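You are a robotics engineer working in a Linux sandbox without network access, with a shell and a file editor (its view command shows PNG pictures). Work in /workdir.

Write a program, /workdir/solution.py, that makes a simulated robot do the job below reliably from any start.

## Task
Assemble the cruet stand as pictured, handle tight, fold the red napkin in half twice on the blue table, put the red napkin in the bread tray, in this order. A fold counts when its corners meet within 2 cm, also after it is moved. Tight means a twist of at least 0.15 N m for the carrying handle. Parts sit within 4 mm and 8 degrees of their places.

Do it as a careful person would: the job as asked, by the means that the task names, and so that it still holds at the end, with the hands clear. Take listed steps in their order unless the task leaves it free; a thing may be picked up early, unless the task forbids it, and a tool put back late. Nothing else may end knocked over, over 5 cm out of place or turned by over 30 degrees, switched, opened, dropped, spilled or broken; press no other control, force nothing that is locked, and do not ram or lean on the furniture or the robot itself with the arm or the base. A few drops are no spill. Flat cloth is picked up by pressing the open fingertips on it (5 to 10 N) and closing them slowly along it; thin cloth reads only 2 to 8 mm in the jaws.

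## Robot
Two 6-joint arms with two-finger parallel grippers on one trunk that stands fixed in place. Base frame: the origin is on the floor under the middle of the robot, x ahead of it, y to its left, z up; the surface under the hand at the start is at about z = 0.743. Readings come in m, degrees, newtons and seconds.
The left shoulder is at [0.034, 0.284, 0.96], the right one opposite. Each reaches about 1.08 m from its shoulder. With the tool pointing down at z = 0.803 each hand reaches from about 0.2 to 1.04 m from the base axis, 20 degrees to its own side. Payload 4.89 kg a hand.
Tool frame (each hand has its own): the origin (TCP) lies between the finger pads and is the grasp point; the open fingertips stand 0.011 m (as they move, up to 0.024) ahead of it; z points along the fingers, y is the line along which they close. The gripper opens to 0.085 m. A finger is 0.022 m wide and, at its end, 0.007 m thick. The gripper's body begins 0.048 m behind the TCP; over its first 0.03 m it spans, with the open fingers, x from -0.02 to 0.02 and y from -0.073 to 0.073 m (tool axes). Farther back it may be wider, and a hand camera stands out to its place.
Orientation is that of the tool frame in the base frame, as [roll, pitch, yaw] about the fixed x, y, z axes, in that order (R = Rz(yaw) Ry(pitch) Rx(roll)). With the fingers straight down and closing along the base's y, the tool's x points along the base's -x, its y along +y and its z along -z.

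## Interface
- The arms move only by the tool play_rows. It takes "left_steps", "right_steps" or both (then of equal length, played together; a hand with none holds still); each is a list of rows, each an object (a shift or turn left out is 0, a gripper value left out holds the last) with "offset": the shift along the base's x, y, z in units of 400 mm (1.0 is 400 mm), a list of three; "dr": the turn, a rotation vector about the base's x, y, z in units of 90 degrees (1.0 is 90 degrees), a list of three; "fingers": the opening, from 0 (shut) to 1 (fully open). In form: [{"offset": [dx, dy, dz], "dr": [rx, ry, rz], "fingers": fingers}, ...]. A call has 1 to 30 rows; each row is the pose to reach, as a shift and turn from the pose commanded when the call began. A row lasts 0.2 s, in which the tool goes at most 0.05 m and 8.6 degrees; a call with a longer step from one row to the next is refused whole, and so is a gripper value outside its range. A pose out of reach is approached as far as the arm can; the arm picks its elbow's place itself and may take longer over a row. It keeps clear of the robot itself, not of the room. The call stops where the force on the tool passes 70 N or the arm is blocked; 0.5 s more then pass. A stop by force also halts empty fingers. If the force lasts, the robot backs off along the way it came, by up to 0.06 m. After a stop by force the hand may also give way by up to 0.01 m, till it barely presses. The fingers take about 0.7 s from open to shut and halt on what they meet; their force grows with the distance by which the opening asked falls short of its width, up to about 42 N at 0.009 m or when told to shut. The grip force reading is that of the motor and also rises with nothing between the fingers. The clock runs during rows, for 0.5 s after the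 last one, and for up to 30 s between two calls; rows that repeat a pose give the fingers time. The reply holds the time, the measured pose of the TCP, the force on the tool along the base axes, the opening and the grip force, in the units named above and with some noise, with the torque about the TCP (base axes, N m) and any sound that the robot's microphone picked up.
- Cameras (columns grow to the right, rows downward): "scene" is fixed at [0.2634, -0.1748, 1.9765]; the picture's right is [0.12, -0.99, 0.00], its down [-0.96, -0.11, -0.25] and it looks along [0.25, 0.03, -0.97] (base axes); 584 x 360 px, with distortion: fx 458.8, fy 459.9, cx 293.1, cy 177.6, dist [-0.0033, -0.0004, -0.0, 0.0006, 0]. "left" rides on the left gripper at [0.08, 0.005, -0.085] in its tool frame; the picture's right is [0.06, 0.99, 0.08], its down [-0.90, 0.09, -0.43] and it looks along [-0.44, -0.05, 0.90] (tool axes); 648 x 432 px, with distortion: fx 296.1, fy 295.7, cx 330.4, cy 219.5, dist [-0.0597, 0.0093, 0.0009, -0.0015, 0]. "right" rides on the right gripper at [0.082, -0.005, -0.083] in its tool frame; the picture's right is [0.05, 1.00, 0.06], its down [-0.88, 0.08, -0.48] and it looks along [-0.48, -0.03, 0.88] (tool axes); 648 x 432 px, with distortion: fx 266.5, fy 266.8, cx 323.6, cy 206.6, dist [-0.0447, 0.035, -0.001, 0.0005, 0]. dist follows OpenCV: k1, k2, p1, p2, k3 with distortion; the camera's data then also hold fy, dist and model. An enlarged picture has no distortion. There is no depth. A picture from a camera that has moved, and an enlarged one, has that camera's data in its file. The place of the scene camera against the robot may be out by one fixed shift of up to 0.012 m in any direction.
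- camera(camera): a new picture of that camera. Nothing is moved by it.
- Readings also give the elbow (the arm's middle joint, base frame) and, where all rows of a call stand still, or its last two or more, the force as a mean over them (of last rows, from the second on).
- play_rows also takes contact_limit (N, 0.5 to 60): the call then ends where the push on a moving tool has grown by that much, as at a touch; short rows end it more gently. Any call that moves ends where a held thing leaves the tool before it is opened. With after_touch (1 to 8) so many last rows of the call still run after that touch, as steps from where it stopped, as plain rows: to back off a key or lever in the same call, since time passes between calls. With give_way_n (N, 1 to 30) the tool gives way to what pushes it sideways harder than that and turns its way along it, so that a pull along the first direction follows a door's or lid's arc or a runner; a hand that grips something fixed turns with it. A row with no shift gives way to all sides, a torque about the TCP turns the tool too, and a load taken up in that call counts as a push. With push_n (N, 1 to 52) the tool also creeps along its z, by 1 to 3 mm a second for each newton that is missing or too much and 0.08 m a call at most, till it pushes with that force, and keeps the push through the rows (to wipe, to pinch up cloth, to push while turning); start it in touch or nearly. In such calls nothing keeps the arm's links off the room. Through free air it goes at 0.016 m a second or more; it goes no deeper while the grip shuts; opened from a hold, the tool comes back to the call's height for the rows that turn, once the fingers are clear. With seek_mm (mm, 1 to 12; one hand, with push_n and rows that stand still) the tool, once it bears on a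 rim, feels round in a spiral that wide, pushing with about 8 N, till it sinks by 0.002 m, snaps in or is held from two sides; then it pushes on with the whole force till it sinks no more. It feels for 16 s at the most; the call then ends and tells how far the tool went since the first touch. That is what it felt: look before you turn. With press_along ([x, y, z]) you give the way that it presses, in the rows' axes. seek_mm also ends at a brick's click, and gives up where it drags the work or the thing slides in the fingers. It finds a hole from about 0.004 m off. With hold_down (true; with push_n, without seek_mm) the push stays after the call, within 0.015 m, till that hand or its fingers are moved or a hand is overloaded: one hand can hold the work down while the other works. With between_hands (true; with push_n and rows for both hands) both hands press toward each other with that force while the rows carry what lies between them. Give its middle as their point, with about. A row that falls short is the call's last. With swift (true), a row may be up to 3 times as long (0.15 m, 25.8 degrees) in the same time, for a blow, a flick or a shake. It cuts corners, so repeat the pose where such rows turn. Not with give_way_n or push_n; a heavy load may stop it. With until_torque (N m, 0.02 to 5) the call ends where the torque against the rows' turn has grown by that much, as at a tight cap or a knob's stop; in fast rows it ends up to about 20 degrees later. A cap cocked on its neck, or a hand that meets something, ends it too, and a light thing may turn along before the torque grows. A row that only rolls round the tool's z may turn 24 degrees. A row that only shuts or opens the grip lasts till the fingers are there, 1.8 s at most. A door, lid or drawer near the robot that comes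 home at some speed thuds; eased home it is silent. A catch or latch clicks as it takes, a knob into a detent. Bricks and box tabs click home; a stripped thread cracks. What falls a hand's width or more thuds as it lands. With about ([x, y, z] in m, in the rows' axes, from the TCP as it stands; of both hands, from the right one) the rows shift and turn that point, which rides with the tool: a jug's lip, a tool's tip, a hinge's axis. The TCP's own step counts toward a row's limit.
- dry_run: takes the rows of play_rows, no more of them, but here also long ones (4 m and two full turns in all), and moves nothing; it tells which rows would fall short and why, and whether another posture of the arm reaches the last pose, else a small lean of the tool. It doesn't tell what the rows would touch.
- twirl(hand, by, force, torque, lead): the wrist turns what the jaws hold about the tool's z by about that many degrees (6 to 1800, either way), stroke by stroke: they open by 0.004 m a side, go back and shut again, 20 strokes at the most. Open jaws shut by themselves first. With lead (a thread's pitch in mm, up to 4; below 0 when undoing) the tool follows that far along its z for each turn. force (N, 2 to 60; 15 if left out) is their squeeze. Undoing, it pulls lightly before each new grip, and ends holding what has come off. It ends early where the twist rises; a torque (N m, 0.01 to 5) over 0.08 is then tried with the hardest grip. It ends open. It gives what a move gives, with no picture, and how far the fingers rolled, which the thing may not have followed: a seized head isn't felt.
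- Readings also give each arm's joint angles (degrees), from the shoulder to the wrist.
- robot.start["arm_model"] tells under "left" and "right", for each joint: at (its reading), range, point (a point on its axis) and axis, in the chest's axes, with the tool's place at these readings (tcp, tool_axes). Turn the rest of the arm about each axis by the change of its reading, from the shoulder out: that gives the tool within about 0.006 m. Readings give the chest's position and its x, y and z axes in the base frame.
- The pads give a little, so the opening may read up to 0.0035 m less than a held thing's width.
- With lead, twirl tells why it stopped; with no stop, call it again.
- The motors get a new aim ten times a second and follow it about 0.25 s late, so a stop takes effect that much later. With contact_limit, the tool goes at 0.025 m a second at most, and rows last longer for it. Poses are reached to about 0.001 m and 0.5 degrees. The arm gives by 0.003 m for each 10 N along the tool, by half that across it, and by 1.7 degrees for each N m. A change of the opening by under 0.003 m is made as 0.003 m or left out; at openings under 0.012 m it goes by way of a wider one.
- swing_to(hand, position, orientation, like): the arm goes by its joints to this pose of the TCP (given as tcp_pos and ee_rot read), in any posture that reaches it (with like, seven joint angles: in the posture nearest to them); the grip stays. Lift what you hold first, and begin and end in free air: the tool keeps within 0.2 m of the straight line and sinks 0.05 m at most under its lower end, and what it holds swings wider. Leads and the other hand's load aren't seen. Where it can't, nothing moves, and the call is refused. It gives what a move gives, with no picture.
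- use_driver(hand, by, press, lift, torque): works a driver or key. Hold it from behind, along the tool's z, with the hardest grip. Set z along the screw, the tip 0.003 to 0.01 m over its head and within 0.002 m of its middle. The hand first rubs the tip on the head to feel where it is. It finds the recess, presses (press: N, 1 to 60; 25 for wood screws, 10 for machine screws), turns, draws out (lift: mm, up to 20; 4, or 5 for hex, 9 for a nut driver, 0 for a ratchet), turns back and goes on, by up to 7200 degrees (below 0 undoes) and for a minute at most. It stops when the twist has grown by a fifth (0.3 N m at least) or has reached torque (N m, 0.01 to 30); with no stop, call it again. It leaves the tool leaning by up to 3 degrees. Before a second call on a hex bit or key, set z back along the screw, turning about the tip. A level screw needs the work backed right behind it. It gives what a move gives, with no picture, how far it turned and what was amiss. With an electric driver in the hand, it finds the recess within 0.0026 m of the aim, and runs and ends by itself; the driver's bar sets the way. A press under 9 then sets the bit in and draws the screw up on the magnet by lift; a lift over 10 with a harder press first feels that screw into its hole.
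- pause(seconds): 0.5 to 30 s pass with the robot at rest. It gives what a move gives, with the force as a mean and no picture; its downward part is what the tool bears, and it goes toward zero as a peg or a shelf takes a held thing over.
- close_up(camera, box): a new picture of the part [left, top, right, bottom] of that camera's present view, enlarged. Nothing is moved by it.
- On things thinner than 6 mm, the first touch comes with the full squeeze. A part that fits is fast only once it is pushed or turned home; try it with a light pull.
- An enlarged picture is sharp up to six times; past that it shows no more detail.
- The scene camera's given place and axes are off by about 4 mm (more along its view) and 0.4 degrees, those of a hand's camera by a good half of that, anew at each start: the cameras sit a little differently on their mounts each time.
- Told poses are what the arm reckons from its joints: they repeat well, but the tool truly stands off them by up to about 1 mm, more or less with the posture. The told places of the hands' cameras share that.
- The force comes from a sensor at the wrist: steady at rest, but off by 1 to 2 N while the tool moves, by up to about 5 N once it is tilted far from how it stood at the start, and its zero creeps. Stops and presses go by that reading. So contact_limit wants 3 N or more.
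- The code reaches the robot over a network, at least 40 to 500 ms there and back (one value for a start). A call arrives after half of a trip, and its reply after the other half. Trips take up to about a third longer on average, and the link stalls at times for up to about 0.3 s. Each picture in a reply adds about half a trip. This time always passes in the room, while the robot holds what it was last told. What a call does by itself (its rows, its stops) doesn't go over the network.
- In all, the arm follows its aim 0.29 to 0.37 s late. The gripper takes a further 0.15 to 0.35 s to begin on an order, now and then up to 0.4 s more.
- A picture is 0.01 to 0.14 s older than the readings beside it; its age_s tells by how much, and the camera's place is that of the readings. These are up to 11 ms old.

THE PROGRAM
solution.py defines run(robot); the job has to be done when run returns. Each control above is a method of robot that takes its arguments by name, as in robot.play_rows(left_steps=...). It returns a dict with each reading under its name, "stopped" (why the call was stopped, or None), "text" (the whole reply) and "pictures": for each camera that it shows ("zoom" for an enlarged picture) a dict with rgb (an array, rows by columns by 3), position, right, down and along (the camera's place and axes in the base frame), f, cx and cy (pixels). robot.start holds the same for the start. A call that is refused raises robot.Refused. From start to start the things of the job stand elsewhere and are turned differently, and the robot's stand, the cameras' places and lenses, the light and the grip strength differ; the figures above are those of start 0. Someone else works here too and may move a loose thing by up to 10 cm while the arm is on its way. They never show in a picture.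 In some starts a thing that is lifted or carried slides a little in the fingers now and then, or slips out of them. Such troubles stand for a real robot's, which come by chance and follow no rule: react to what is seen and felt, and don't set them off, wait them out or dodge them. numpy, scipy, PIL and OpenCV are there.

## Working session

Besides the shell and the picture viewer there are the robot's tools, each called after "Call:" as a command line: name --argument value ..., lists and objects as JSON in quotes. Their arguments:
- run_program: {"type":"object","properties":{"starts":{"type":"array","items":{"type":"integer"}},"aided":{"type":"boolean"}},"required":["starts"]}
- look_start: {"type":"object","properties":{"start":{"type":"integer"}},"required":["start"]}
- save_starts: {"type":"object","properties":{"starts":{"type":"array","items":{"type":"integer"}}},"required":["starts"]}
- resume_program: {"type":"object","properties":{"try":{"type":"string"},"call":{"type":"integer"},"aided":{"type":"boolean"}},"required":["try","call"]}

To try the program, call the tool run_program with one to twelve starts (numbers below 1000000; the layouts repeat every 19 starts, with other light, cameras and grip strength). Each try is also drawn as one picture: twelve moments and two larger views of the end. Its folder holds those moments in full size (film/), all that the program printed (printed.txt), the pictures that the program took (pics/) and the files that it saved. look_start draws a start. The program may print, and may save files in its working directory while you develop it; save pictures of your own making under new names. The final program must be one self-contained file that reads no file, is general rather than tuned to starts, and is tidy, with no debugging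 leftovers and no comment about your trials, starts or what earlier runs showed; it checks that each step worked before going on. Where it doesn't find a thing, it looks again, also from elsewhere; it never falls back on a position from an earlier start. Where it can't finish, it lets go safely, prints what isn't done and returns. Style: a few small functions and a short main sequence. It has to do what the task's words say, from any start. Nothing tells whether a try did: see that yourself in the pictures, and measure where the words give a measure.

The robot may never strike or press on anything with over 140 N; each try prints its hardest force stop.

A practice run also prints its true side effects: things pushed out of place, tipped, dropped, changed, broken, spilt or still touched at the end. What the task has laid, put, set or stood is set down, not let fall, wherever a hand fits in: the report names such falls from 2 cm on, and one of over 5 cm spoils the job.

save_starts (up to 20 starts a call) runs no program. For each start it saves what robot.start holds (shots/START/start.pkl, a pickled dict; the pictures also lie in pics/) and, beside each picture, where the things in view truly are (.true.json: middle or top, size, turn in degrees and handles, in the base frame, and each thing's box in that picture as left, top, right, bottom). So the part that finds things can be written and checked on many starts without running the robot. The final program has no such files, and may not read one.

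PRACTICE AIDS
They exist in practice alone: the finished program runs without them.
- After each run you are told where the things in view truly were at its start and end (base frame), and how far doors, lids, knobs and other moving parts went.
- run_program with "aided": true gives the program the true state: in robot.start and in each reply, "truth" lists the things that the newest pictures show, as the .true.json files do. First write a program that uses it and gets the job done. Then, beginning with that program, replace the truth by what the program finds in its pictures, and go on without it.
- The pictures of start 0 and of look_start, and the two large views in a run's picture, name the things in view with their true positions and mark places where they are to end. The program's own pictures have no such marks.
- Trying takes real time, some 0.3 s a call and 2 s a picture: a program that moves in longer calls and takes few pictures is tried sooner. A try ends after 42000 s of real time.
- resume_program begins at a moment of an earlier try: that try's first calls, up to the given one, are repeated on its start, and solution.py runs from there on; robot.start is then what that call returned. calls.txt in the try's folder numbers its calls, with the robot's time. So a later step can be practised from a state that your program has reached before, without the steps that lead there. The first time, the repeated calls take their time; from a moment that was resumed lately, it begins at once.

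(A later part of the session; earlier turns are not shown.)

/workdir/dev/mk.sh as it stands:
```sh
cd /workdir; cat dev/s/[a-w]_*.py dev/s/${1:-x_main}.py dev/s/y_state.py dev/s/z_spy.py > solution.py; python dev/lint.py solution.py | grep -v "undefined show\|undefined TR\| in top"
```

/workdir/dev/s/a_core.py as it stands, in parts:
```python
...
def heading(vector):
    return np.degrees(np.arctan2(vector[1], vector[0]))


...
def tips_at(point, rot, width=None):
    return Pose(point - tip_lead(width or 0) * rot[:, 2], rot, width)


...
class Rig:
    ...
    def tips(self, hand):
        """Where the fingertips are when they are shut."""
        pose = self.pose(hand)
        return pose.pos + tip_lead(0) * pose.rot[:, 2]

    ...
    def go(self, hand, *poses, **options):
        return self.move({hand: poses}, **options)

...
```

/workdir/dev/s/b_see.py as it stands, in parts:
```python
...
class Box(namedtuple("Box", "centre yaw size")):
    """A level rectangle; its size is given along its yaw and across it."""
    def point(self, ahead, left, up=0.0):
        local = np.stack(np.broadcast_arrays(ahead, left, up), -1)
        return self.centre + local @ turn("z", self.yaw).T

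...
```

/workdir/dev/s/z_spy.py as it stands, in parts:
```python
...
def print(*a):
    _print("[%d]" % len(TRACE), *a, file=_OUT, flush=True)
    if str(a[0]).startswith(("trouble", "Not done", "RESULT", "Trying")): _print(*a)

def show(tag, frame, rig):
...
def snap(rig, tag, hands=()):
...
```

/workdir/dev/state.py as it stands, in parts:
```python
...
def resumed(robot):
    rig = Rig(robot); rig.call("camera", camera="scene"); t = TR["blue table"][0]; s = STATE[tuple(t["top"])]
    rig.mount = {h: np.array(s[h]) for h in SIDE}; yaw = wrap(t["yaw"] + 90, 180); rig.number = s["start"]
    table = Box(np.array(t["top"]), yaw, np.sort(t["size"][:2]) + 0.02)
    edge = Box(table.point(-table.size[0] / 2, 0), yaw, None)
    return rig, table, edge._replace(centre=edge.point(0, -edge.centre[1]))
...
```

```bash
cd /workdir && cat dev/s/b_see.py dev/s/z_spy.py; wc -l dev/s/*; cat dev/state.py dev/lg.py dev/tr.py dev/ed.py; ls; ls runs 2>/dev/null | tail
```

```text
# ---------------------------------------------------------------- seeing

CELL = 0.002


class Box(namedtuple("Box", "centre yaw size")):
    """A level rectangle; its size is given along its yaw and across it."""

    def point(self, ahead, left, up=0.0):
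        local = np.stack(np.broadcast_arrays(ahead, left, up), -1)
        return self.centre + local @ turn("z", self.yaw).T

    def local(self, points):
        return (points - self.centre) @ turn("z", self.yaw)

    def outside(self, points):
        """How far points lie outside; below zero within."""
        return np.max(abs(self.local(points)[..., :2]) - np.array(self.size) / 2, -1)

    def grid(self, cell=CELL):
        ahead, left = (np.arange(-side / 2, side / 2 + cell / 2, cell) for side in self.size)
        return self.point(ahead[:, None], left)


def log_colour(view, points):
    return np.log(view.colours(points) + 10)


def cover(view, points):
    """From 0 where a view shows the blue table to 1 where it shows anything else."""
    small = cv2.resize(view.picture["rgb"], (108, 72), interpolation=cv2.INTER_AREA)
    lit = np.log(small[small[..., 2] > 45] + 10.0)
    blueness = 2 * lit[:, 2] - lit[:, 0] - lit[:, 1]
    change = log_colour(view, points) - np.median(lit[blueness >= np.quantile(blueness, 0.9)], 0)
    unlike = np.maximum(change[..., :2].max(-1) - change[..., 2], -0.5 - change[..., 2])
    return np.clip(np.nan_to_num(unlike, nan=1) / 0.3 - 0.5, 0, 1)


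def looks(view, points):
    """Colours, with the most weight on whether they are the table's."""
    return np.dstack([cover(view, points), 0.12 * np.sqrt(view.colours(points))])


def cover_all(views, points):
    """Where none of the views shows the table."""
    return np.min([ndimage.uniform_filter(cover(view, points), 2) for view in views], 0) > 0.2


def scan(signal, view, points, normals, reach):
    """Offsets along the normals to a colour's sharpest change or a value's steepest fall."""
    steps = np.linspace(-reach, reach, 61)
    values = signal(view, points[:, None] + steps[:, None] * normals[:, None])
    slope = 5 * np.nan_to_num(ndimage.gaussian_filter1d(values, 2, axis=1, order=1))
    strength = np.linalg.norm(slope, axis=-1) if slope.ndim == 3 else -slope
    return steps[strength.argmax(1)], strength.max(1)


def robust_solve(matrix, values, noise):
    """A linear fit that ignores outliers, and the share of values that agree with it."""
    fit = least_squares(lambda x: matrix @ x - values, np.zeros(matrix.shape[1]),
                        loss="soft_l1", f_scale=noise)
    fit = least_squares(lambda x: matrix @ x - values, fit.x, loss="arctan", f_scale=noise)
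    return fit.x, abs(fit.fun) < 2 * noise


def fit_box(view, box, reach, noise):
    """Fit a box to an outline on the blue table; gives the share of the outline found too."""
    for _ in range(2):
        normal = towards(np.repeat([0, 90, 180, 270], 30))
        along = np.tile(np.linspace(-0.42, 0.42, 30), 4) * (abs(normal[:, 1::-1]) @ box.size)
        local = normal * [*box.size, 0] / 2 + along[:, None] * np.cross(UP, normal)
        offset, strength = scan(cover, view, box.point(*local.T),
                                normal @ turn("z", box.yaw).T, reach)
        matrix = np.c_[normal[:, :2], -along, abs(normal[:, :2]) @ box.size / 2]
        seen = strength > 0.3
        x, agrees = robust_solve(matrix * seen[:, None], offset * seen, noise)
        box = Box(box.point(*x[:2]), box.yaw + np.degrees(x[2]), (1 + x[3]) * np.array(box.size))
        reach = max(reach / 2, 6 * noise)
    return box, np.mean(agrees & seen)


def find_box(covered, allowed, grid, sizes, yaws):
    """The box of one of these sizes that is best filled and has the table all round it."""
    best, side = (-np.inf, None), 2 * CELL * (0.85 * np.max(sizes) // CELL)
    offsets = Box(np.zeros(3), heading(grid[1, 0] - grid[0, 0]), (side, side)).grid()
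    for size, yaw in product(sizes, yaws):
        outside = Box(np.zeros(3), yaw, size).outside(offsets)
        within, border = outside < -0.003, abs(outside - 0.011) < 0.008
        weights = 2 * within / within.sum() - border / border.sum()
        score = cv2.filter2D(np.float32(covered), -1, weights) - 9 * ~allowed
        if score.max() > best[0]:
            best = score.max(), Box(grid.reshape(-1, 3)[score.argmax()], yaw, np.array(size))
    return best[1]


def ring(centre, radius, count=24):
    return centre + radius * towards(np.arange(count) * 360 / count)


def fit_outline(view, centre, outline, reach, gap, yaws=(0,)):
    """Find a level outline near a point; gives its place, its yaw and the share of it that shows."""
    normals = np.cross(np.roll(outline, -1, 0) - np.roll(outline, 1, 0), UP)
    normals /= span(normals)[:, None]
    places = Box(centre, 0, [2 * reach] * 2).grid(0.8 * gap).reshape(-1, 1, 3)

    def contrast(yaw):
        inner, outer = (looks(view, places + (outline + side * normals) @ turn("z", yaw).T)
                        for side in (-gap, gap))
        return np.minimum(np.nan_to_num(np.linalg.norm(inner - outer, axis=-1)), 280 * gap).mean(1)

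    scores = np.array([contrast(yaw) for yaw in yaws])
    centre, yaw = places[scores.max(0).argmax(), 0], yaws[scores.max(1).argmax()]
    matrix = np.c_[normals + UP, np.cross(outline, normals)[:, 2].round(6)]
    for _ in range(2):
        rot = turn("z", yaw)
        offset, strength = scan(looks, view, centre + outline @ rot.T, normals @ rot.T, 2.2 * gap)
        x, agrees = robust_solve(matrix, offset, gap / 3)
        centre, yaw = centre + rot @ at_height(x, 0), yaw + np.degrees(x[3])
    return centre, yaw, np.mean(agrees & (strength > 0.04)) * (abs(x[2]) < 1.2 * gap)


def fit_circle(view, centre, radius, reach):
    return fit_outline(view, centre, ring(0, radius, 48), reach, 0.0009)[::2]


def on_plane(view, pixels, z):
    """Where the rays of these pixels meet a height."""
    lens = view.picture
    matrix = [[lens["f"], 0, lens["cx"]], [0, lens.get("fy", lens["f"]), lens["cy"]], [0, 0, 1]]
    flat = cv2.undistortPoints(pixels[:, None], np.array(matrix), np.array(lens["dist"]))[:, 0]
    rays = np.c_[flat, np.ones(len(flat))] @ view.axes
    return view.eye + rays * (z - view.eye[2]) / rays[:, 2:]


def fit_mount(views, napkin):
    """The camera correction with which all views put the napkin's checks at the same places."""
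    cell, patch = 0.001, napkin._replace(size=(0.28, 0.28))
    maps = [np.nan_to_num(log_colour(view, patch.grid(cell))[..., 1], nan=3) for view in views]
    maps = [np.uint8(128 + 120 * np.tanh(3 * (m - ndimage.gaussian_filter(m, 14)))) for m in maps]
    marks = cv2.goodFeaturesToTrack(maps[0], 120, 0.2, 15, blockSize=9)
    pixels = []
    for view, image in zip(views, maps):
        moved = cv2.calcOpticalFlowPyrLK(maps[0], image, marks, None, maxLevel=1)[0][:, 0]
        pixels.append(np.stack(view.pixels(patch.point(*(moved.T[::-1] * cell - 0.14))), -1))

    def scatter(mount):
        points = np.array([on_plane(View(view.picture, view.rot, mount), seen, patch.centre[2])
                           for view, seen in zip(views, pixels)])
        return np.r_[(points[1:] - points[0])[..., :2].ravel(), 0.03 * mount]

    mount = least_squares(scatter, np.zeros(6), loss="soft_l1", f_scale=0.0005).x
    return least_squares(scatter, mount, loss="cauchy", f_scale=0.0003).x


# ---- development only
import pickle, sys, traceback
np.set_printoptions(precision=4, suppress=True, linewidth=200, legacy='1.25')
LOG = []; TR = {}; TRACE = []
_call = Rig.call; _look = Rig.look
def _who():
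    f = sys._getframe(2); n = []
    while f and f.f_code.co_name not in ("run", "<module>"): n.append(f.f_code.co_name); f = f.f_back
    return "/".join(x for x in n[::-1] if not x.startswith(("<", "_")) and x not in ("go", "move", "look", "call", "shift"))
def _note(r):
    new = {}
    for t in r.get("truth") or []: new.setdefault(t["name"], []).append({k: v for k, v in t.items() if k != "box"})
    TR.update(new)
def _c(self, name, **k):
    r = _call(self, name, **k); _note(r)
    extra = [l[:300] for l in r["text"].split("\n") if l and not l.startswith(("left_", "right_", "chest", "t:", "left joints", "right joints", "picture"))]
    TRACE.append(dict(name=name, who=_who(), opts={a: b for a, b in k.items() if not a.endswith("_steps")}, hands=[a[:-6] for a in k if a.endswith("_steps")], extra=extra, truth=dict(TR), state={a: b for a, b in self.state.items() if a not in ("pictures", "truth", "text", "arm_model")}))
    return r
def _l(self, hand, *a, **k):
    v = _look(self, hand, *a, **k); p = dict(v.picture); p["rgb"] = cv2.imencode(".png", p["rgb"])[1]
    LOG.append(dict(tag=getattr(self, "tag", "") or _who(), cam=hand, pic=p, rot=v.rot, pos=self.pose(hand).pos, mount=self.mount[hand].copy(), truth=dict(TR), call=len(TRACE), args=a))
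    return v
Rig.call = _c; Rig.look = _l
_run = run
def run(robot):
    _note(robot.start)
    try: _run(robot)
    except Exception as e: print(traceback.format_exc()); _print("CRASH", repr(e)[:150])
    finally: pickle.dump(dict(log=LOG, trace=TRACE), open("log2.pkl", "wb"))

_OUT = open("out.txt", "w"); _print = print
def print(*a):
    _print("[%d]" % len(TRACE), *a, file=_OUT, flush=True)
    if str(a[0]).startswith(("trouble", "Not done", "RESULT", "Trying")): _print(*a)

def show(tag, frame, rig):
    if "red napkin" not in TR: return
    C = np.array(TR["red napkin"][0]["own_corners"]); mm = lambda x: str(np.round(x * 1000).astype(int).tolist()).replace(" ", "")
    if tag == "flat":
        t = TR["blue table"][0]; yaw = wrap(t["yaw"] + 90, 180)
        print("true edge", mm(frame.local(np.array(t["top"]) - (t["size"][1] / 2 + 0.009) * towards(yaw))), yaw - frame.yaw, C.tolist())
    print(tag, mm(frame.local(C)), "max", mm(np.linalg.norm(C[:, None] - C, axis=2).max()), *([] if "RES" in tag else ["tip", mm(frame.local(rig.tips("right")))]))
    if SNAP and tag not in ("flat",): snap(rig, tag)

SNAP = False
def snap(rig, tag, hands=()):
    if not hasattr(rig, "scene"): rig.scene = View(rig.call("camera", camera="scene")["pictures"]["scene"], np.eye(3), np.zeros(6))
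    v = rig.scene; c = np.array(TR["red napkin"][0]["centre"]); u, w = v.pixels(c + 0.17 * np.r_[v.axes, -v.axes]); H, W = v.picture["rgb"].shape[:2]
    box = np.clip([u.min(), w.min(), u.max(), w.max()], 0, [W, H] * 2).astype(int).tolist()
    p = dict(rig.call("close_up", camera="scene", box=box)["pictures"]["zoom"]); p["rgb"] = cv2.imencode(".png", p["rgb"])[1]
    LOG.append(dict(tag="snap " + tag, cam="scene", pic=p, rot=np.eye(3), mount=np.zeros(6), truth=dict(TR), call=len(TRACE)))
    rig.tag = "snap " + tag
    for h in hands: rig.look(h)
    rig.tag = ""
  234 dev/s/a_core.py
  154 dev/s/b_see.py
  103 dev/s/c_table.py
  202 dev/s/d_kit.py
  283 dev/s/e_fit.py
  269 dev/s/f_cloth.py
   17 dev/s/x_cloth.py
   27 dev/s/x_collect.py
   22 dev/s/x_drop.py
   17 dev/s/x_dry.py
   21 dev/s/x_main.py
   15 dev/s/x_res.py
    8 dev/s/y_state.py
   56 dev/s/z_spy.py
 1428 total
"""python dev/state.py RUNS -> dev/s/y_state.py with the mounts of those tries, keyed by the true table top"""
from lg import *
S={}
for d in runs(sys.argv[1]):
    L=load(d)['log']; key=tuple(L[-1]['truth']['blue table'][0]['top'])
    S[key]=dict(start=int(d.split('start')[-1]),**{h:np.round([l for l in L if l['cam']==h][-1]['mount'],5).tolist() for h in SIDE})
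open('/workdir/dev/s/y_state.py','w').write('''
STATE = %r
def resumed(robot):
    rig = Rig(robot); rig.call("camera", camera="scene"); t = TR["blue table"][0]; s = STATE[tuple(t["top"])]
    rig.mount = {h: np.array(s[h]) for h in SIDE}; yaw = wrap(t["yaw"] + 90, 180); rig.number = s["start"]
    table = Box(np.array(t["top"]), yaw, np.sort(t["size"][:2]) + 0.02)
    edge = Box(table.point(-table.size[0] / 2, 0), yaw, None)
    return rig, table, edge._replace(centre=edge.point(0, -edge.centre[1]))
'''%S)
import sys;sys.path.insert(0,'/workdir/dev');sys.path.insert(0,'/workdir/dev/s')
from mont import *
np.set_printoptions(precision=4, suppress=True, linewidth=200, legacy='1.25')
for _f in sorted(glob.glob('/workdir/dev/s/[a-w]_*.py')): exec(compile(open(_f).read(),_f,'exec'))
def runs(pat): return [d for p in pat.split(',') for d in sorted(glob.glob('/workdir/runs/%s*'%p))]
def load(d): return pickle.load(open(d+'/log2.pkl','rb'))
def view(l,mount=None):
    p=dict(l['pic']); p['rgb']=cv2.imdecode(p['rgb'],1); return View(p,l['rot'],l['mount'] if mount is None else mount)
def u8(a): return np.clip(np.nan_to_num(a*(255 if a.dtype==bool else 1)),0,255).astype(np.uint8)
def rs(a,s): return cv2.resize(u8(a),None,fx=s,fy=s,interpolation=cv2.INTER_AREA)
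def fit(a,n): return rs(a,n/max(a.shape[:2]))
if __name__=='__main__':
    ims=[];lab=[]
    for d in runs(sys.argv[1]):
        for i,l in enumerate(load(d)['log']):
            tag=l['tag']
            if eval(sys.argv[4]): ims.append(fit(view(l).picture['rgb'],int(sys.argv[3]))); lab.append('%s:%d'%(d.split('start')[-1],i))
    mont(ims,int(sys.argv[2]),'/workdir/v/a.jpg',lab)
from lg import *
d=runs(sys.argv[1])[0]; T=load(d)['trace']; names=sys.argv[4].split(',') if len(sys.argv)>4 else []
for i in range(int(sys.argv[2]),min(len(T),int(sys.argv[3]))+1):
    t=T[i-1]; s=t['state']
    if t['name'] in ('camera','close_up') and not names: continue
    o=[]
    for h in t['hands']: o+=[h[0],s[h+'_tcp_pos'],np.round(s[h+'_contact_force']).astype(int),s[h+'_gripper_width']]
    print(i,s['t'],t['who'].split('/')[-1],*o,(s['stopped'] or '')[:70],[e[:110] for e in t['extra'] if not e.startswith('stopped')] if t['hands'] else '',*[(x['centre'],x['tilt']) for n in names for k in t['truth'] if n in k for x in t['truth'][k]])
def sub(f,a,b):
    f='/workdir/dev/s/'+f; s=open(f).read(); assert s.count(a)==1,(f,a,s.count(a)); open(f,'w').write(s.replace(a,b))
def cut(f,a,b,new):
    f='/workdir/dev/s/'+f; s=open(f).read(); i=s.index(a); j=s.index(b,i) if b else len(s); open(f,'w').write(s[:i]+new+s[j:])
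dev
pics
runs
shots
solution.py
start0
v
042_start9
043_start10
043_start18
043_start7
043_start9
044_start18
045_start18
046_start1
046_start10
046_start18
```

```bash
cd /workdir && cat dev/s/d_kit.py dev/s/e_fit.py
```

```text
# ---------------------------------------------------------------- finding the kit

# In mm at the kit's nominal size: a part's radius by height, the rim that shows from above and
# its height, where the fingertips end on it and its width there, where it is held when it lies,
# and the heights of its foot over the table where it enters its place and where it is home.
Shape = namedtuple("Shape", "levels radii radius rim tips width waist entry home")
SHAPES = {
    "cruet": Shape((0, 54, 66.5, 78, 92, 96), (22.2, 23.5, 20, 10, 10, 11.9),
                   6.85, 96, 77, 23.8, 42, 26, 12),
    "handle": Shape((0, 4, 20, 98, 104, 122, 128), (12.2, 12.2, 4.7, 4.7, 13.2, 13.2, 6.5),
                    13.3, 118, 96, 26.2, 112, 38, 29),
    "pot": Shape((0, 42, 49, 53), (16, 16.5, 13.5, 7), 16.5, 40, 26, 33, 30, 26, 12),
    "cork": Shape((0, 10, 11, 23), (6, 6.6, 10.3, 10.3), 10.3, 22, 14, 20.6, 17, 108, 96),
}
SLANTED_CORK = (0.5, 3, 11, 13, 23.5, 26, 27.5), (2.5, 6, 6.6, 10.3, 10.3, 7.5, 3)
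STAND_SIZE, STAND_TOP = np.array([0.132, 0.160]), 0.026
SOCKETS = {"cruet": (0.0317, 0.0437, 0.0242), "pot": (-0.0369, 0.0437, 0.0172)}
NAMES = {"cruet": ("oil cruet", "vinegar cruet"), "pot": ("salt pot", "paprika pot")}
ORDER = ("handle", *NAMES["cruet"], *NAMES["pot"], "cork", "cork")
RED_LIMIT = {"cruet": 0.05, "pot": 0.4}
HAND = "left"
Part = namedtuple("Part", "name shape foot axis", defaults=[UP])


def redness(view, points):
    colours = log_colour(view, points[None])[0]
    return np.mean(np.nan_to_num(colours[:, 0] - colours[:, 1]))


def name_of(kind, view, points):
    return NAMES[kind][int(redness(view, points) > RED_LIMIT[kind])] if kind in NAMES else kind


def waist_of(part):
    return part.foot + part.shape.waist * part.axis


def gap_to(part, points):
    """How far points lie outside a part."""
    levels, radii = part.shape.levels, np.maximum.accumulate(part.shape.radii[::-1])[::-1]
    along = (points - part.foot) @ part.axis
    aside = np.linalg.norm(np.cross(points - part.foot, part.axis), axis=-1)
    return np.max([aside - np.interp(along, levels, radii), along - levels[-1], -along], 0)


def silhouette(levels, radii):
    """Evenly spaced points round a lying part."""
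    corners = np.c_[np.r_[levels, levels[::-1], levels[0]], np.r_[-radii, radii[::-1], -radii[0]]]
    run = np.r_[0, np.cumsum(span(np.diff(corners, axis=0)))]
    marks = np.linspace(0, run[-1], 64, endpoint=False)
    return np.stack([np.interp(marks, run, values) for values in (*corners.T, 0 * run)], -1)


class Kit:
    """What is known of the stand and its parts."""

    def __init__(self, rig, table, napkin):
        self.rig, self.table, self.napkin = rig, table, napkin
        self.z = table.centre[2]
        self.corner = Box(table.point(*table.size * [-0.5, 0.5]), table.yaw, None)
        self.grid = Box(self.corner.point(0.25, -0.28, 0.012), table.yaw, (0.7, 0.8)).grid()
        self.stand = self.scale = self.leaflet = self.before = None
        self.sockets, self.loose, self.fitted, self.blocked = {"handle": (0, 0)}, [], [], []

    def shape(self, kind):
        return Shape(*(self.scale / 1000 * np.array(sizes) for sizes in SHAPES[kind]))

    def place(self, socket, height):
        """The point of a part's place at a height over the table."""
        return at_height(self.stand.point(*self.sockets[socket][:2]), self.z + height)

    def parts(self):
        return self.loose + [Part(socket, shape, self.place(socket, shape.home))
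                             for socket, shape in self.fitted]

    def changed(self, views):
        """Where all views show other colours than in the first survey."""
        maps = np.array([log_colour(view, self.grid) for view in views])
        self.before = maps if self.before is None else self.before
        change = maps - self.before
        change = abs(change - np.nanmedian(change, (1, 2), keepdims=True)).max(-1)
        return ndimage.uniform_filter(np.nan_to_num(np.fmin.reduce(change)), 3) > 0.17

    def survey(self):
        """Look over the table's left half and find the leaflet, the stand and the loose parts."""
        shift = 0.01 * (self.rig.attempt // 2)
        spots = ((0.08, 0.36), (0.08, 0.17), (0.08, 0), (0.3, 0), (0.3, 0.15), (0.28, 0.33))
        views = [look_down(self.rig, HAND, self.corner.point(ahead + shift, -right - shift), 0.35)
                 for ahead, right in spots]
        grid, covered = self.grid, cover_all(views, self.grid)
        ahead, left, _ = np.moveaxis(self.corner.local(grid), -1, 0)
        open_rows = covered[:, abs(left[0] + 0.26) < 0.16].mean(1) < 0.85
        self.leaflet = ahead[open_rows & (ahead[:, 0] < 0.52), 0].max()
        self.napkin = find_box(covered, span(grid - self.napkin.centre) < 0.12, grid,
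                               [self.napkin.size], self.napkin.yaw + np.arange(-12, 13, 3))
        bare = (self.napkin.outside(grid) > 0.008) & (self.table.outside(grid) < 0)
        sizes = np.outer([self.scale] if self.scale else [0.95, 1.02, 1.09], STAND_SIZE)
        self.measure_stand(find_box(covered, bare & (ahead < self.leaflet) & (left > -0.5), grid,
                                    sizes, range(-90, 90, 6)))
        bare &= (self.stand.outside(grid) > 0.004) & (left > self.corner.local(self.napkin.centre)[1])
        things = np.where(bare, covered & ~ndimage.grey_opening(covered, 33), self.changed(views))
        self.list_parts(things & (ahead > 0) & (ahead < self.leaflet + 0.03))

    def list_parts(self, things):
        """Take a close look at the marked spots, the largest first, till all parts are found."""
        depth, fits = CELL * ndimage.distance_transform_edt(things), []
        self.loose, sure = [], []
        while len(sure) + len(self.fitted) < len(ORDER) and len(fits) < 14:
            for part in sure + self.parts()[len(self.loose):]:
                for height in np.linspace(0, part.shape.levels[-1], 12):
                    near = span(self.grid - part.foot - height * part.axis)
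                    depth[near < part.shape.radii.max() + 0.006] = 0
            if depth.max() < 0.005:
                break
            spot = self.grid.reshape(-1, 3)[depth.argmax()]
            depth[span(self.grid - spot) < 0.02] = 0
            with suppress(Failed):
                fits.append(self.examine(spot, SHAPES))
            self.loose, sure, wanted = [], [], list(ORDER[len(self.fitted):])
            for share, part in sorted(fits, key=lambda fit: -fit[0]):
                apart = all(gap_to(other, waist_of(part)) > 0.004 for other in self.parts())
                if share > 0.58 and part.name in wanted and apart:
                    wanted.remove(part.name)
                    self.loose.append(part)
                    sure += [part] * int(share > 0.74)
        print([(p.name, p.foot, p.axis.round(2)) for p in self.loose], self.stand)  # DEV

    def measure_stand(self, rough):
        """Fit the stand's outline from above; reads its sockets' colours the first time."""
        top = at_height(rough.centre, self.z + STAND_TOP * (self.scale or 1))
        view = look_down(self.rig, HAND, top, 0.3, 0.13)
        stand, share = fit_box(view, rough._replace(centre=top), 0.018, 0.0004)
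        scale = stand.size[0] / STAND_SIZE[0]
        if self.stand is None and share > 0.6 and abs(scale - 1) < 0.13:
            self.scale, self.stand = scale, self.read_sockets(view, stand, scale)
        require(self.stand and share > 0.4 and abs(scale - self.scale) < 0.02,
                "the cruet stand is not found")
        self.stand = stand._replace(yaw=self.stand.yaw + wrap(stand.yaw - self.stand.yaw, 180))

    def read_sockets(self, view, stand, scale):
        """Turn the stand's frame to its large sockets, and note which colour is where."""
        def rims(kind):
            ahead, left, radius = scale * np.array(SOCKETS[kind])
            return [(ahead, side * left, radius) for side in (1, -1)]

        stand = max(stand, stand._replace(yaw=stand.yaw + 180), key=lambda box: sum(
            fit_circle(view, box.point(*rim[:2]), rim[2], 0.002)[1]
            for kind in SOCKETS for rim in rims(kind)))
        for kind, names in NAMES.items():
            self.sockets.update(zip(names, sorted(rims(kind), key=lambda rim: redness(
                view, ring(stand.point(*rim[:2], -0.015), 0.006)))))
        return stand

    def standing(self, view, kind, spot, reach):
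        """How surely a view from above shows this kind of part on end near a spot, and the part."""
        shape = self.shape(kind)
        centre, share = fit_circle(view, spot + shape.rim * UP, shape.radius, reach)
        top = log_colour(view, ring(centre, np.linspace(0, 0.005, 9)[:, None, None])).max(-1)
        body = ring(centre, 0.67 * shape.radii.max())
        if kind == "cruet":
            lip = ring(centre, 1.35 * shape.radius)[None]
            share *= np.median(log_colour(view, lip).max(-1)) - np.median(top) > 0.2
        elif kind == "pot":
            share *= 1.1 * (np.median(top) - np.quantile(top, 0.03) > 0.3)
        share *= np.median(cover(view, body[None])) > 0.2
        if kind == "cork" and fit_circle(view, centre, shape.radii[0], 0.002)[1] > 0.65:
            return share - 0.1, Part(kind, shape, centre, -UP)
        return share - 0.1, Part(name_of(kind, view, body), shape, at_height(centre, spot[2]))

    def lying(self, view, kind, spot):
        """How surely a view from above shows this kind of part on its side, and the part."""
        shape = self.shape(kind)
        levels, radii = np.array(SLANTED_CORK) * self.scale / 1000 if kind == "cork" else shape[:2]
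        waist, yaw, share = fit_outline(view, spot + radii.max() * UP,
                                        silhouette(levels - shape.waist, radii),
                                        radii.max() + 0.008, 0.002, range(0, 360, 4))
        axis = turn("z", yaw) @ turn("y", 75 if kind == "cork" else 89.5) @ UP
        name = name_of(kind, view, ring(waist - 0.5 * shape.waist * axis, 0.6 * radii.max()))
        return share + 2 * levels[-1] - 0.13, Part(name, shape, waist - shape.waist * axis, axis)

    def examine(self, spot, kinds):
        """How surely a look from above shows one of these kinds of part at a spot, and the part."""
        spot = at_height(spot, self.stand.centre[2] if self.stand.outside(spot) < 0 else self.z)
        view = look_down(self.rig, HAND, spot + 0.05 * UP, 0.27, 0.05)
        fits = [self.standing(view, kind, spot, 0.018) for kind in kinds]
        if max(share for share, _ in fits) < 0.75:
            view = self.rig.look(HAND, spot, 0.13)
            fits += [self.lying(view, kind, spot) for kind in kinds]
        print("examine", spot, max(fits, key=lambda fit: fit[0])[1].name, [int(100 * f[0]) for f in fits])  # DEV
        return max(fits, key=lambda fit: fit[0] + 5 * fit[1].shape.radii.max())

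    def clearance(self, points, without=None):
        """How far these points stay from what stands on and beside the table."""
        height = points[..., 2] - self.z
        ahead, left, _ = np.moveaxis(self.corner.local(points), -1, 0)
        gaps = [np.maximum(self.stand.outside(points), height - STAND_TOP * self.scale),
                np.maximum(self.leaflet - ahead, 0.5 * height - 0.86 * (ahead - self.leaflet) - 0.01),
                np.maximum(0.04 - left, height - 0.06), np.maximum(0.08 - left, height - 0.14)]
        gaps += [gap_to(part, points) for part in self.parts() if part is not without]
        return np.min(gaps, 0).min(-1)


# ---------------------------------------------------------------- assembling the kit

def hand_points(width):
    """Points on the outside of the hand, its camera and the wrist, in the tool frame."""
    def plate(x, y, z):
        xs, ys = (np.linspace(*ends, int(np.ptp(ends) / 0.012) + 2) for ends in (x, y))
        return np.stack(np.meshgrid(xs, np.r_[ys, -ys], z), -1).reshape(-1, 3)

    half = width / 2
    return np.vstack([plate((-0.011, 0.011), (half, half + 0.008), [0.024, 0.005]),
                      plate((-0.014, 0.014), (half, half + 0.017), [-0.014]),
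                      plate((-0.02, 0.02), (half, half + 0.03), [-0.03]),
                      plate((-0.02, 0.02), (0, 0.068), [-0.05]),
                      plate((0.04, 0.115), (0, 0.03), [-0.062]),
                      *(ring(-back * UP, 0.04 + 0.02 * (back > 0.2), 16)
                        for back in np.arange(0.078, 0.3, 0.02))])


def placed(pose, points):
    return pose.pos + points @ pose.rot.T


def raised(pose, by, width=None):
    return Pose(pose.pos + by * UP, pose.rot, width)


def room(kit, pose, points, part):
    """The room round the hand at a pose, counted up to 15 mm; less where it was blocked before."""
    if not (within_reach(HAND, pose) and within_reach(HAND, raised(pose, 0.06))):
        return -1
    blocked = sum(span(pose.pos - other.pos) < 0.02 and np.sum(pose.rot * other.rot) > 2.8
                  for other in kit.blocked)
    over_table = placed(pose, points[points[:, 2] < -0.04])[:, 2].min() - kit.z - 0.005
    return min(kit.clearance(placed(pose, points), part), over_table, 0.015) - 0.03 * blocked


def holds(rig, width):
    return abs(rig.width(HAND) + 0.001 - width) < 0.005


def take(kit, part, pose, width):
    """Come down on a part and grip it; gives the part as it lies in the tool frame."""
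    rig = kit.rig
    rise(rig, HAND, kit.z + 0.2)
    rig.go(HAND, Pose(at_height(pose.pos, kit.z + 0.2), pose.rot, width + 0.014))
    if not (rig.go(HAND, raised(pose, 0.05)) and rig.go(HAND, pose, contact_limit=5)):
        kit.blocked.append(pose)
        raise Failed(f"the way to the {part.name} is blocked")
    now = rig.pose(HAND)
    rig.grip([HAND], width + 0.006, width + 0.001, width - 0.004, 0)
    if not holds(rig, width):
        release(rig, max(width, rig.width(HAND)), 0.05)
        raise Failed(f"the {part.name} is not in the fingers")
    return part._replace(foot=(part.foot - now.pos) @ now.rot * [1, 0, 1], axis=part.axis @ now.rot)


def release(rig, width, lift):
    rig.grip([HAND], rig.width(HAND) + 0.003, width + 0.012)
    rig.shift(HAND, lift * UP, step=0.015)


def free_pose(kit, part, held, lean):
    """The pose, at this lean, that puts the held part on the table with the most room round it."""
    points = hand_points(kit.rig.width(HAND) + 0.02)
    spine = held.foot + np.linspace(0, held.shape.levels[-1], 9)[:, None] * held.axis
    height = kit.z + span(tool(0, lean) @ held.axis) * held.shape.radii.max()
    spots, ways = kit.grid[::8, ::8].reshape(-1, 1, 3), []
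    for yaw in range(-150, 151, 15):
        rot = tool(yaw, lean)
        ground = spots + (spine - held.foot) @ rot.T * [1, 1, 0]
        free = np.min([kit.napkin.outside(ground) + 0.01, -kit.table.outside(ground) - 0.05,
                       (ground - kit.napkin.centre)[..., 1]], (0, 2))
        free = np.minimum(free, kit.clearance(ground, part)) - 0.02 * (rot @ held.axis)[1]
        for i in np.argsort(-free)[:12]:
            pose = Pose(at_height(spots[i, 0], height) - rot @ held.foot, rot)
            ways.append((free[i] + 3 * room(kit, pose, points, part) - 1e-5 * abs(yaw), pose))
    return max(ways, key=lambda way: way[0])[1]


def set_aside(kit, part, held, lean):
    """Set the held part down on a free spot; gives where its waist then is."""
    rig, pose, high = kit.rig, free_pose(kit, part, held, lean), kit.z + 0.25
    width = rig.width(HAND)
    rise(rig, HAND, high)
    rig.go(HAND, pose._replace(pos=at_height(pose.pos, high)), raised(pose, 0.04), step=0.025)
    require(holds(rig, width), f"the {part.name} slipped out of the fingers")
    rig.go(HAND, raised(pose, -0.008), contact_limit=4, step=0.003)
    release(rig, max(width, part.shape.width), 0.06)
    return placed(pose, waist_of(held))


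def stand_up(kit, part):
    """Turn a fallen part a quarter toward upright, or if it is hemmed in, lay it in the open."""
    shape, ways = part.shape, []
    tilt = min(np.degrees(np.arccos(part.axis[2])), 90)
    yaws = [heading(part.axis)] if span(part.axis) else range(0, 180, 30)
    grips = [(shape.waist, lean) for lean in range(-75, 50, 10)]
    grips += [(max(shape.waist / 2, 0.016), lean) for lean in range(-35, 40, 10)]
    for (along, lean), yaw, side in product(grips, yaws, (1, -1)):
        rot, middle = tool(yaw + 90 + 90 * side, lean), part.foot + along * part.axis
        width = 2 * np.interp(along, shape.levels, shape.radii)
        depth = min((middle[2] - kit.z - 0.003 - 0.011 * span(rot[:, 2])) / -rot[2, 2], 0.01)
        pose, points = tips_at(middle + depth * rot[:, 2], rot), hand_points(width + 0.014)
        score, turned = room(kit, pose, points, part) + 0.02 * along, lean - side * tilt
        ways.append((score - 1e-5 * abs(lean), pose, width, lean))
        heights = (points - (part.foot - pose.pos) @ rot) @ tool(0, turned)[2]
        if heights.min() + shape.radii.max() * (part.axis[2] < 0) > 0.002:
            ways.append((score + 0.012 - 1e-5 * abs(turned), pose, width, turned))
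    _, pose, width, lean = max(ways, key=lambda way: way[0])
    print("stand_up", part.name, _, width, np.degrees(np.arcsin(-pose.rot[2, 0])), lean)  # DEV
    return set_aside(kit, part, take(kit, part, pose, width), lean)


def locate(kit, name):
    """A fresh look at a loose part, which is stood up if it has fallen."""
    known = [part for part in kit.loose if part.name == name]
    require(known, f"the {name} is not found")
    part = max(known, key=lambda part: part.axis[2])
    spot = waist_of(part)
    for _ in range(5):
        share, seen = kit.examine(spot, name.split()[-1:])
        require(share > 0.58 and seen.name == name, f"the {name} is no longer where it was")
        kit.loose, part = [seen if other is part else other for other in kit.loose], seen
        if part.axis[2] == 1:
            return part
        spot = stand_up(kit, part)
    raise Failed(f"the {name} does not stay upright")


def plan_grasp(kit, part, home):
    """Poses to take a standing part and to leave it at its home, with the most room."""
    points = hand_points(part.shape.width + 0.014)
    behind = points[points[:, 2] < 0.02]
    best, yaws = (-np.inf,), np.arange(-170, 180, 10)
    for lean in (0,) if part.name == "handle" else (0, 12, 24, -12):
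        takes, leaves = ([tips_at(foot + part.shape.tips * UP, tool(yaw, lean)) for yaw in yaws]
                         for foot in (part.foot, home))
        first = np.array([room(kit, pose, points, part) for pose in takes])[:, None]
        second = np.array([room(kit, pose, behind, part) for pose in leaves])
        score = (first + second + np.minimum(first, second) - 2e-4 * abs(lean)
                 - 1e-5 * (abs(yaws - yaws[:, None]) + 0.3 * abs(yaws)))
        i, j = np.unravel_index(score.argmax(), score.shape)
        if score[i, j] > best[0]:
            best = score[i, j], takes[i], leaves[j]
            note = (part.name, lean, yaws[i], yaws[j], first[i], second[j])  # DEV
    print(note)  # DEV
    return best[1:]


def carry(kit, part, start, end):
    """Bring a held part from one pose to another, clear of the things between them."""
    between, _ = blend(HAND, start, end)
    load = (ring(part.foot, part.shape.radii.max()) - start.pos) @ start.rot
    points = np.r_[hand_points(part.shape.width), load]
    way = np.vstack([placed(pose._replace(pos=at_height(pose.pos, 0)), points)
                     for pose in map(between, np.linspace(0, 1, 25))])
    for z in max(start.pos[2] + 0.04, end.pos[2]) + np.arange(0, 0.2, 0.01):
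        if kit.clearance(way + z * UP, part) > 0.01:
            break
    print("carry", z - start.pos[2])  # DEV
    kit.rig.go(HAND, *(Pose(at_height(p.pos, z), p.rot) for p in (start, end)), step=0.025)
    require(holds(kit.rig, part.shape.width), f"the {part.name} slipped out of the fingers")
    return kit.rig.go(HAND, end)


def push(rig, force, rows=8, **options):
    rig.call("play_rows", **{HAND + "_steps": [{}] * rows}, push_n=force, press_along=[0, 0, -1],
             **options)


def insert(rig, held, home):
    """Lower a held part into its place, feeling for it if it lands on the rim."""
    def short():
        return placed(rig.pose(HAND), held.foot) - home

    depth = held.shape.entry - held.shape.home
    for height in (depth + 0.004, -0.001):
        rig.shift(HAND, height * UP - short(), contact_limit=5, step=0.004)
    print("short", short(), rig.state["left_contact_force"])  # DEV
    if short()[2] > depth / 2:
        push(rig, 10, 5, seek_mm=5)
        print("seek", short(), rig.state["left_contact_force"], rig.state["stopped"])  # DEV
    if short()[2] < depth - 0.003:
        push(rig, 6)
    print("pushed", short(), rig.state["left_contact_force"], rig.heard)  # DEV
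    return "snap" in rig.heard or -0.007 < short()[2] < depth - 0.003


def screw_tight(rig, width):
    """Turn the handle in long strokes, bearing down so that the stand stays put."""
    for _ in range(9):
        start = rig.pose(HAND)
        joint = posture(HAND, start)[0]
        rows = [{"dr": [0, 0, -angle / 90]} for angle in range(0, 300, 10) if joint + angle < 150]
        reply = rig.call("play_rows", **{HAND + "_steps": rows or [{}]}, push_n=18, until_torque=0.22)
        print("stroke", posture(HAND, rig.pose(HAND))[0] - joint, reply["left_moment"], reply["stopped"])  # DEV
        if "torque" in str(reply["stopped"]) and posture(HAND, rig.pose(HAND))[0] < joint + 35:
            return True
        rig.grip([HAND], width + 0.014)
        rig.go(HAND, Pose(start.pos, turn("z", joint + 150) @ start.rot))
        rig.grip([HAND], width + 0.003, 0)
        require(holds(rig, width), "the handle is not in the fingers")
    return False


def seated(kit, name, home):
    """The part, if a look from above shows it in its place."""
    kind = name.split()[-1]
    view = look_down(kit.rig, HAND, at_height(home, kit.z + 0.09), 0.24, 0.04)
    share, part = kit.standing(view, kind, home, 0.006)
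    print("seated", name, part.name, share, part.foot - home)  # DEV
    right = part.name == name and part.axis[2] == 1 and span(part.foot - home) < 0.004
    return part if share > 0.58 and right else None


def put_home(kit, part, home):
    """Take a part, put it in its place and let go; if it won't go there, set it aside."""
    rig, shape = kit.rig, part.shape
    start, end = plan_grasp(kit, part, home)
    held, rig.heard = take(kit, part, start, shape.width), ""
    if not (carry(kit, part, start, raised(end, shape.entry - shape.home + 0.02))
            and insert(rig, held, home)
            and (part.name != "handle" or screw_tight(rig, shape.width))):
        set_aside(kit, part, held, np.degrees(np.arcsin(-start.rot[2, 0])))
        raise Failed(f"the {part.name} does not go home")
    release(rig, shape.width, shape.levels[-1] - shape.tips + 0.025)
    kit.loose = [other for other in kit.loose if other is not part]


def fit_part(kit, name):
    """Put a part in the stand and see that it sits there."""
    if kit.rig.attempt or kit.stand is None:
        kit.survey()
    shape = kit.shape(name.split()[-1])
    home = kit.place(name, shape.home)
    put_home(kit, kit.rig.attempt and seated(kit, name, home) or locate(kit, name), home)
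    kit.measure_stand(kit.stand)
    require(seated(kit, name, kit.place(name, shape.home)), f"the {name} is not in its place")
    kit.fitted.append((name, shape))


def press_cork(rig, top):
    """Press on a cork with the shut fingertips; tells whether it is felt at its full depth."""
    poses = [tips_at(top + 0.01 * UP, tool(heading(top - SHOULDER[HAND]), lean), 0)
             for lean in (0, 12, 24)]
    pose = max(poses, key=lambda pose: within_reach(HAND, raised(pose, 0.05)))
    require(rig.go(HAND, raised(pose, 0.05, 0)) and rig.go(HAND, pose, contact_limit=8),
            "the way to the cork is blocked")
    push(rig, 8, 5)
    if rig.tips(HAND)[2] > top[2] - 0.006:
        push(rig, 10 if "snap" in rig.heard else 52, 12)
    proud = rig.tips(HAND)[2] - top[2]
    print("cork", proud, rig.heard)  # DEV
    rig.go(HAND, raised(pose, 0.05), step=0.01)
    return -0.005 < proud < (0.005 if "snap" in rig.heard else 0.002)


def fit_cork(kit, socket):
    """Put a cork in a cruet, unless it has one, and press it home."""
    if kit.rig.attempt:
        kit.survey()
    shape, kit.rig.heard = kit.shape("cork"), ""
    home = kit.place(socket, shape.home)
    cruet = seated(kit, socket, kit.place(socket, kit.shape("cruet").home))
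    if cruet:
        home = at_height(cruet.foot, home[2])
        put_home(kit, locate(kit, "cork"), home)
    rise(kit.rig, HAND, kit.z + 0.2)
    require(press_cork(kit.rig, home + shape.levels[-1] * UP), f"the {socket} is not corked")
    kit.fitted.append((socket, shape))


def assemble(rig, table, napkin):
    """Fit all parts; gives the stand's outline."""
    kit = Kit(rig, table, napkin)
    for name in ORDER[:-2]:
        persist(rig, 6, fit_part, kit, name)
    for name in NAMES["cruet"]:
        persist(rig, 6, fit_cork, kit, name)
    park(rig, HAND)
    return kit.stand
```

```bash
cd /workdir && for s in 10 1 18; do echo == $s; tail -n 14 runs/046_start$s/out.txt | cut -c1-260; done; python dev/tr.py 046_start10 62 95 | cut -c1-220; ls runs/046_start10
```

```text
== 10
[68] slid [1.1, -0.7, 4.1] [ 0.0008 -0.0008  0.0132] None
[72] filled 0.9820240877224519 0.03474903474903475 [ 0.0605 -0.0739  0.    ] -2.0
[72] lack -0.002007142184977849 [ 0.133  -0.1651  0.    ]
[72] present [[-30,-149,-3],[-23,-152,-2],[-30,-153,-6],[-28,-146,-6]] max 9 tip [51,-28,153]
[72] rim [0.     0.0102 0.    ]
[72] rim [ 0.     -0.1562  0.    ]
[76] scoop [(0.0032, [0.5, 2.1, 4.5])]
[76] t scooped [[-20,-137,48],[-14,-139,45],[-20,-139,46],[-17,-129,35]] max 16 tip [-4,-115,14]
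[83] tray Box(centre=array([ 0.6887, -0.5284,  0.767 ]), yaw=-3.3238632058621764, size=array([0.231, 0.231])) 0.65
[83] hung [[322,-460,314],[317,-465,313],[320,-460,314],[320,-458,299]] max 16 tip [314,-468,273]
[83] way 1 -131.32386320586218
[86] down [[63,64,34],[59,65,31],[65,63,32],[64,51,21]] max 18 tip [49,40,0]
[90] checks 0.004572 -0.01898760704713605 (0.16802668571472168, 0.15810970962047577)
[90] RESULT tray [[65,86,-9],[61,87,-10],[81,89,-13],[87,83,-13]] max 26
== 1
[68] slid [1.1, -0.6, 4.1] [0.0008 0.0002 0.0131] None
[72] filled 0.9884753447950123 0.039525691699604744 [0.056  0.0291 0.    ] 0.0
[72] lack -0.0025999999999997622 [ 0.1324 -0.0574  0.    ]
[72] present [[-28,-46,-8],[-26,-48,-8],[-30,-51,-11],[-25,-43,-10]] max 9 tip [41,79,157]
[72] rim [-0.      0.1126  0.    ]
[72] rim [ 0.     -0.0519  0.    ]
[76] scoop [(0.0028, [-0.6, 0.6, 1.5])]
[76] t scooped [[-19,-33,47],[-16,-34,44],[-17,-31,42],[-13,-23,30]] max 21 tip [-5,-10,13]
[83] tray Box(centre=array([ 0.7095, -0.3953,  0.7548]), yaw=-17.461697791924642, size=array([0.2159, 0.2159])) 0.7833333333333333
[83] hung [[225,-344,318],[222,-345,316],[224,-342,313],[222,-344,299]] max 19 tip [217,-350,277]
[83] way 1 -145.46169779192465
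[86] down [[62,65,33],[61,62,30],[63,60,28],[60,51,17]] max 21 tip [49,40,0]
[90] checks 0.00398 -0.017882266790405763 (0.14168648421764374, 0.14648999273777008)
[90] RESULT tray [[72,83,-12],[71,81,-13],[78,77,-14],[83,78,-15]] max 12
== 18
[68] slid [2.8, 0.6, 4.8] [ 0.0008 -0.0001  0.0106] None
[72] filled 0.977475800446761 0.00784313725490196 [0.0591 0.03   0.    ] 0.0
[72] lack -0.004999999999999942 [ 0.13   -0.0588  0.    ]
[72] present [[-23,-42,-8],[-23,-43,-10],[-27,-50,-16],[-25,-42,-16]] max 12 tip [49,73,160]
[72] rim [-0.     0.113  0.   ]
[72] rim [-0.    -0.052  0.   ]
[76] scoop [(0.0027, [1.8, 2.0, 0.1])]
[76] t scooped [[-15,-18,30],[-15,-22,33],[-14,-22,32],[-14,-17,26]] max 9 tip [-4,-10,13]
[83] tray Box(centre=array([ 0.7991, -0.3572,  0.7581]), yaw=-25.089112375938342, size=array([0.2279, 0.2279])) 0.775
[83] hung [[267,-311,298],[266,-311,303],[265,-312,302],[267,-309,295]] max 8 tip [260,-318,280]
[83] way 0.7 -63.08911237593834
[85] down [[-45,56,19],[-47,56,22],[-49,56,21],[-43,59,15]] max 9 tip [-40,48,0]
[89] checks 0.003652 -0.03200000000000003 (0.12400878220796585, 0.13773350417613983)
[89] RESULT tray [[-61,68,-14],[-65,70,-15],[-68,72,-17],[-64,77,-17]] max 10
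62 137.4 play r [0.7399, -0.2487, 0.9225] [-1  0  0] 0.022  []
63 139.1 play r [0.6685, -0.1241, 0.9226] [0 0 0] 0.022  []
66 142.4 play r [0.6643, -0.1735, 0.7664] [0 0 0] 0.0851  []
67 146.1 slide r [0.6646, -0.1733, 0.7603] [-1  0  5] 0.0857  []
68 151.1 slide r [0.4963, -0.079, 0.7602] [ 1 -1  4] 0.0857  []
69 152.8 play r [0.4949, -0.0791, 0.8183] [0 0 0] 0.0851  []
70 154.2 play r [0.4951, -0.0789, 0.9219] [0 0 0] 0.0851  []
71 159.0 play r [0.5002, -0.0263, 0.9231] [0 0 0] 0.0851  []
73 163.0 play r [0.423, -0.1317, 0.8023] [-1  2  2] 0.0851  []
74 166.8 play r [0.4383, -0.1127, 0.7467] [-1  1  2] 0.0851  []
75 170.5 play r [0.4282, -0.1266, 0.7789] [0 2 5] 0.0032  []
76 171.5 grip r [0.4282, -0.1265, 0.7789] [0 2 4] 0.0032  []
77 175.6 play r [0.5029, -0.0375, 1.0497] [0 0 0] 0.0029  []
78 178.4 play r [0.6143, -0.3995, 1.0425] [ 0  0 -1] 0.0029  []
80 180.2 play r [0.614, -0.5297, 1.0426] [0 0 0] 0.0029  []
82 183.1 play r [0.728, -0.4891, 1.043] [ 0  0 -2] 0.0029  []
84 187.2 play r [0.6069, -0.641, 1.0328] [0 1 1] 0.0029  []
85 194.2 play r [0.7452, -0.4838, 0.7922] [ 0  0 -1] 0.0029  []
86 195.3 play r [0.749, -0.4787, 0.7856] [0 0 0] 0.0029  []
87 198.7 play r [0.7715, -0.4541, 0.8551] [ 0  0 -2] 0.022  []
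88 200.1 play r [0.7708, -0.4541, 0.9526] [ 1  0 -1] 0.022  []
89 204.6 play r [0.6973, -0.4775, 0.963] [0 0 0] 0.022  []
calls.txt
film
film.png
log2.pkl
out.txt
pics
printed.txt
solution.py
```

```bash
cd /workdir && python dev/state.py 046 && cat > dev/s/x_rel.py <<'EOF'


def run(robot):
    rig, table, edge = resumed(robot)
    pose = rig.pose("right"); tip = rig.tips("right")
    yaw = heading(pose.rot[:, 2]); lean = np.degrees(np.arccos(-pose.rot[2, 2]))
    frame = Box(tip, yaw + 180, None)
    print(yaw, lean); show("start", frame, rig); snap(rig, "s", ["right"])
    for back, up, width in STEPS:
        rig.go("right", tips_at(frame.point(back, 0, up), pose.rot, width), step=0.01)
        show("at %s" % ((back, up, width),), frame, rig); snap(rig, "s", ["right"])
    show("RESULT", frame, rig)
STEPS = [(0, 0, 0.022), (0.009, 0.004, 0.022), (0.018, 0.008, 0.022), (0.026, 0.011, 0.022), (0.028, 0.025, 0.022), (0.03, 0.04, 0.022), (0.034, 0.07, 0.022)]
EOF
sh dev/mk.sh x_rel; cat runs/046_start10/calls.txt | sed -n 80,92p | cut -c1-150
```

```text
undefined snap in run
unused: ['find_table', 'assemble', 'front_edge', 'fold_once', 'fold_again', 'turn_to_edge', 'lay_in_tray', 'lies_in_tray'] lines 1268
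80 180.2 s play_rows
81 180.3 s camera
82 183.1 s play_rows
83 183.2 s camera
84 187.2 s play_rows
85 194.2 s play_rows
86 195.3 s play_rows
87 198.7 s play_rows
88 200.1 s play_rows
89 204.6 s play_rows
90 204.7 s close_up
```

Call:
resume_program --try "046_start10" --call 86 --aided true

```text
start 10: the program ran to its end; ended at 208 s after 27 calls; force stops 0; side effects: none; picture: runs/047_start10/film.png
truly, at the start (base frame, m): cruet stand middle [0.787, 0.09, 0.765], turned -83.0 degrees; oil cruet middle [0.813, 0.236, 0.792], turned -108.0 degrees; vinegar cruet middle [0.586, 0.244, 0.792], turned -155.0 degrees; salt pot middle [0.575, 0.057, 0.772], turned -123.0 degrees; paprika pot middle [0.668, 0.27, 0.772], turned 120.0 degrees; cork stopper middle [0.699, 0.197, 0.758], turned 141.0 degrees; cork stopper middle [0.606, 0.289, 0.758], turned -169.0 degrees; carrying handle middle [0.855, 0.285, 0.808], turned -105.0 degrees; red napkin middle [0.64, -0.206, 0.748], its own corners [[0.492, -0.022, 0.748], [0.459, -0.343, 0.748], [0.78, -0.383, 0.748], [0.813, -0.062, 0.748]], 100% lying open; blue table top [0.745, -0.177, 0.747], turned -95.0 degrees; bread tray inside top [0.689, -0.528, 0.752], turned -93.0 degrees; tumbler middle [0.635, 0.494, 0.793], turned -5.0 degrees; red tape gun middle [0.756, 0.45, 0.776], turned 57.0 degrees
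truly, at the end (base frame, m): cruet stand middle [0.787, 0.09, 0.765], turned -83.0 degrees; oil cruet middle [0.813, 0.236, 0.792], turned -108.0 degrees; vinegar cruet middle [0.586, 0.244, 0.792], turned -155.0 degrees; salt pot middle [0.575, 0.057, 0.772], turned -123.0 degrees; paprika pot middle [0.668, 0.27, 0.772], turned 120.0 degrees; cork stopper middle [0.699, 0.197, 0.758], turned 141.0 degrees; cork stopper middle [0.606, 0.289, 0.758], turned -169.0 degrees; carrying handle middle [0.855, 0.285, 0.808], turned -105.0 degrees; red napkin middle [0.698, -0.52, 0.758], its own corners [[0.759, -0.446, 0.759], [0.755, -0.445, 0.758], [0.775, -0.444, 0.754], [0.78, -0.451, 0.754]], 28% lying open; blue table top [0.745, -0.177, 0.747], turned -95.0 degrees; bread tray inside top [0.689, -0.528, 0.752], turned -93.0 degrees; bread tray middle [0.689, -0.528, 0.76], turned -93.0 degrees; tumbler middle [0.635, 0.494, 0.793], turned -5.0 degrees; red tape gun middle [0.756, 0.45, 0.776], turned 57.0 degrees
RESULT [[48,12,-8],[46,15,-9],[59,0,-13],[56,-8,-13]] max 26
```

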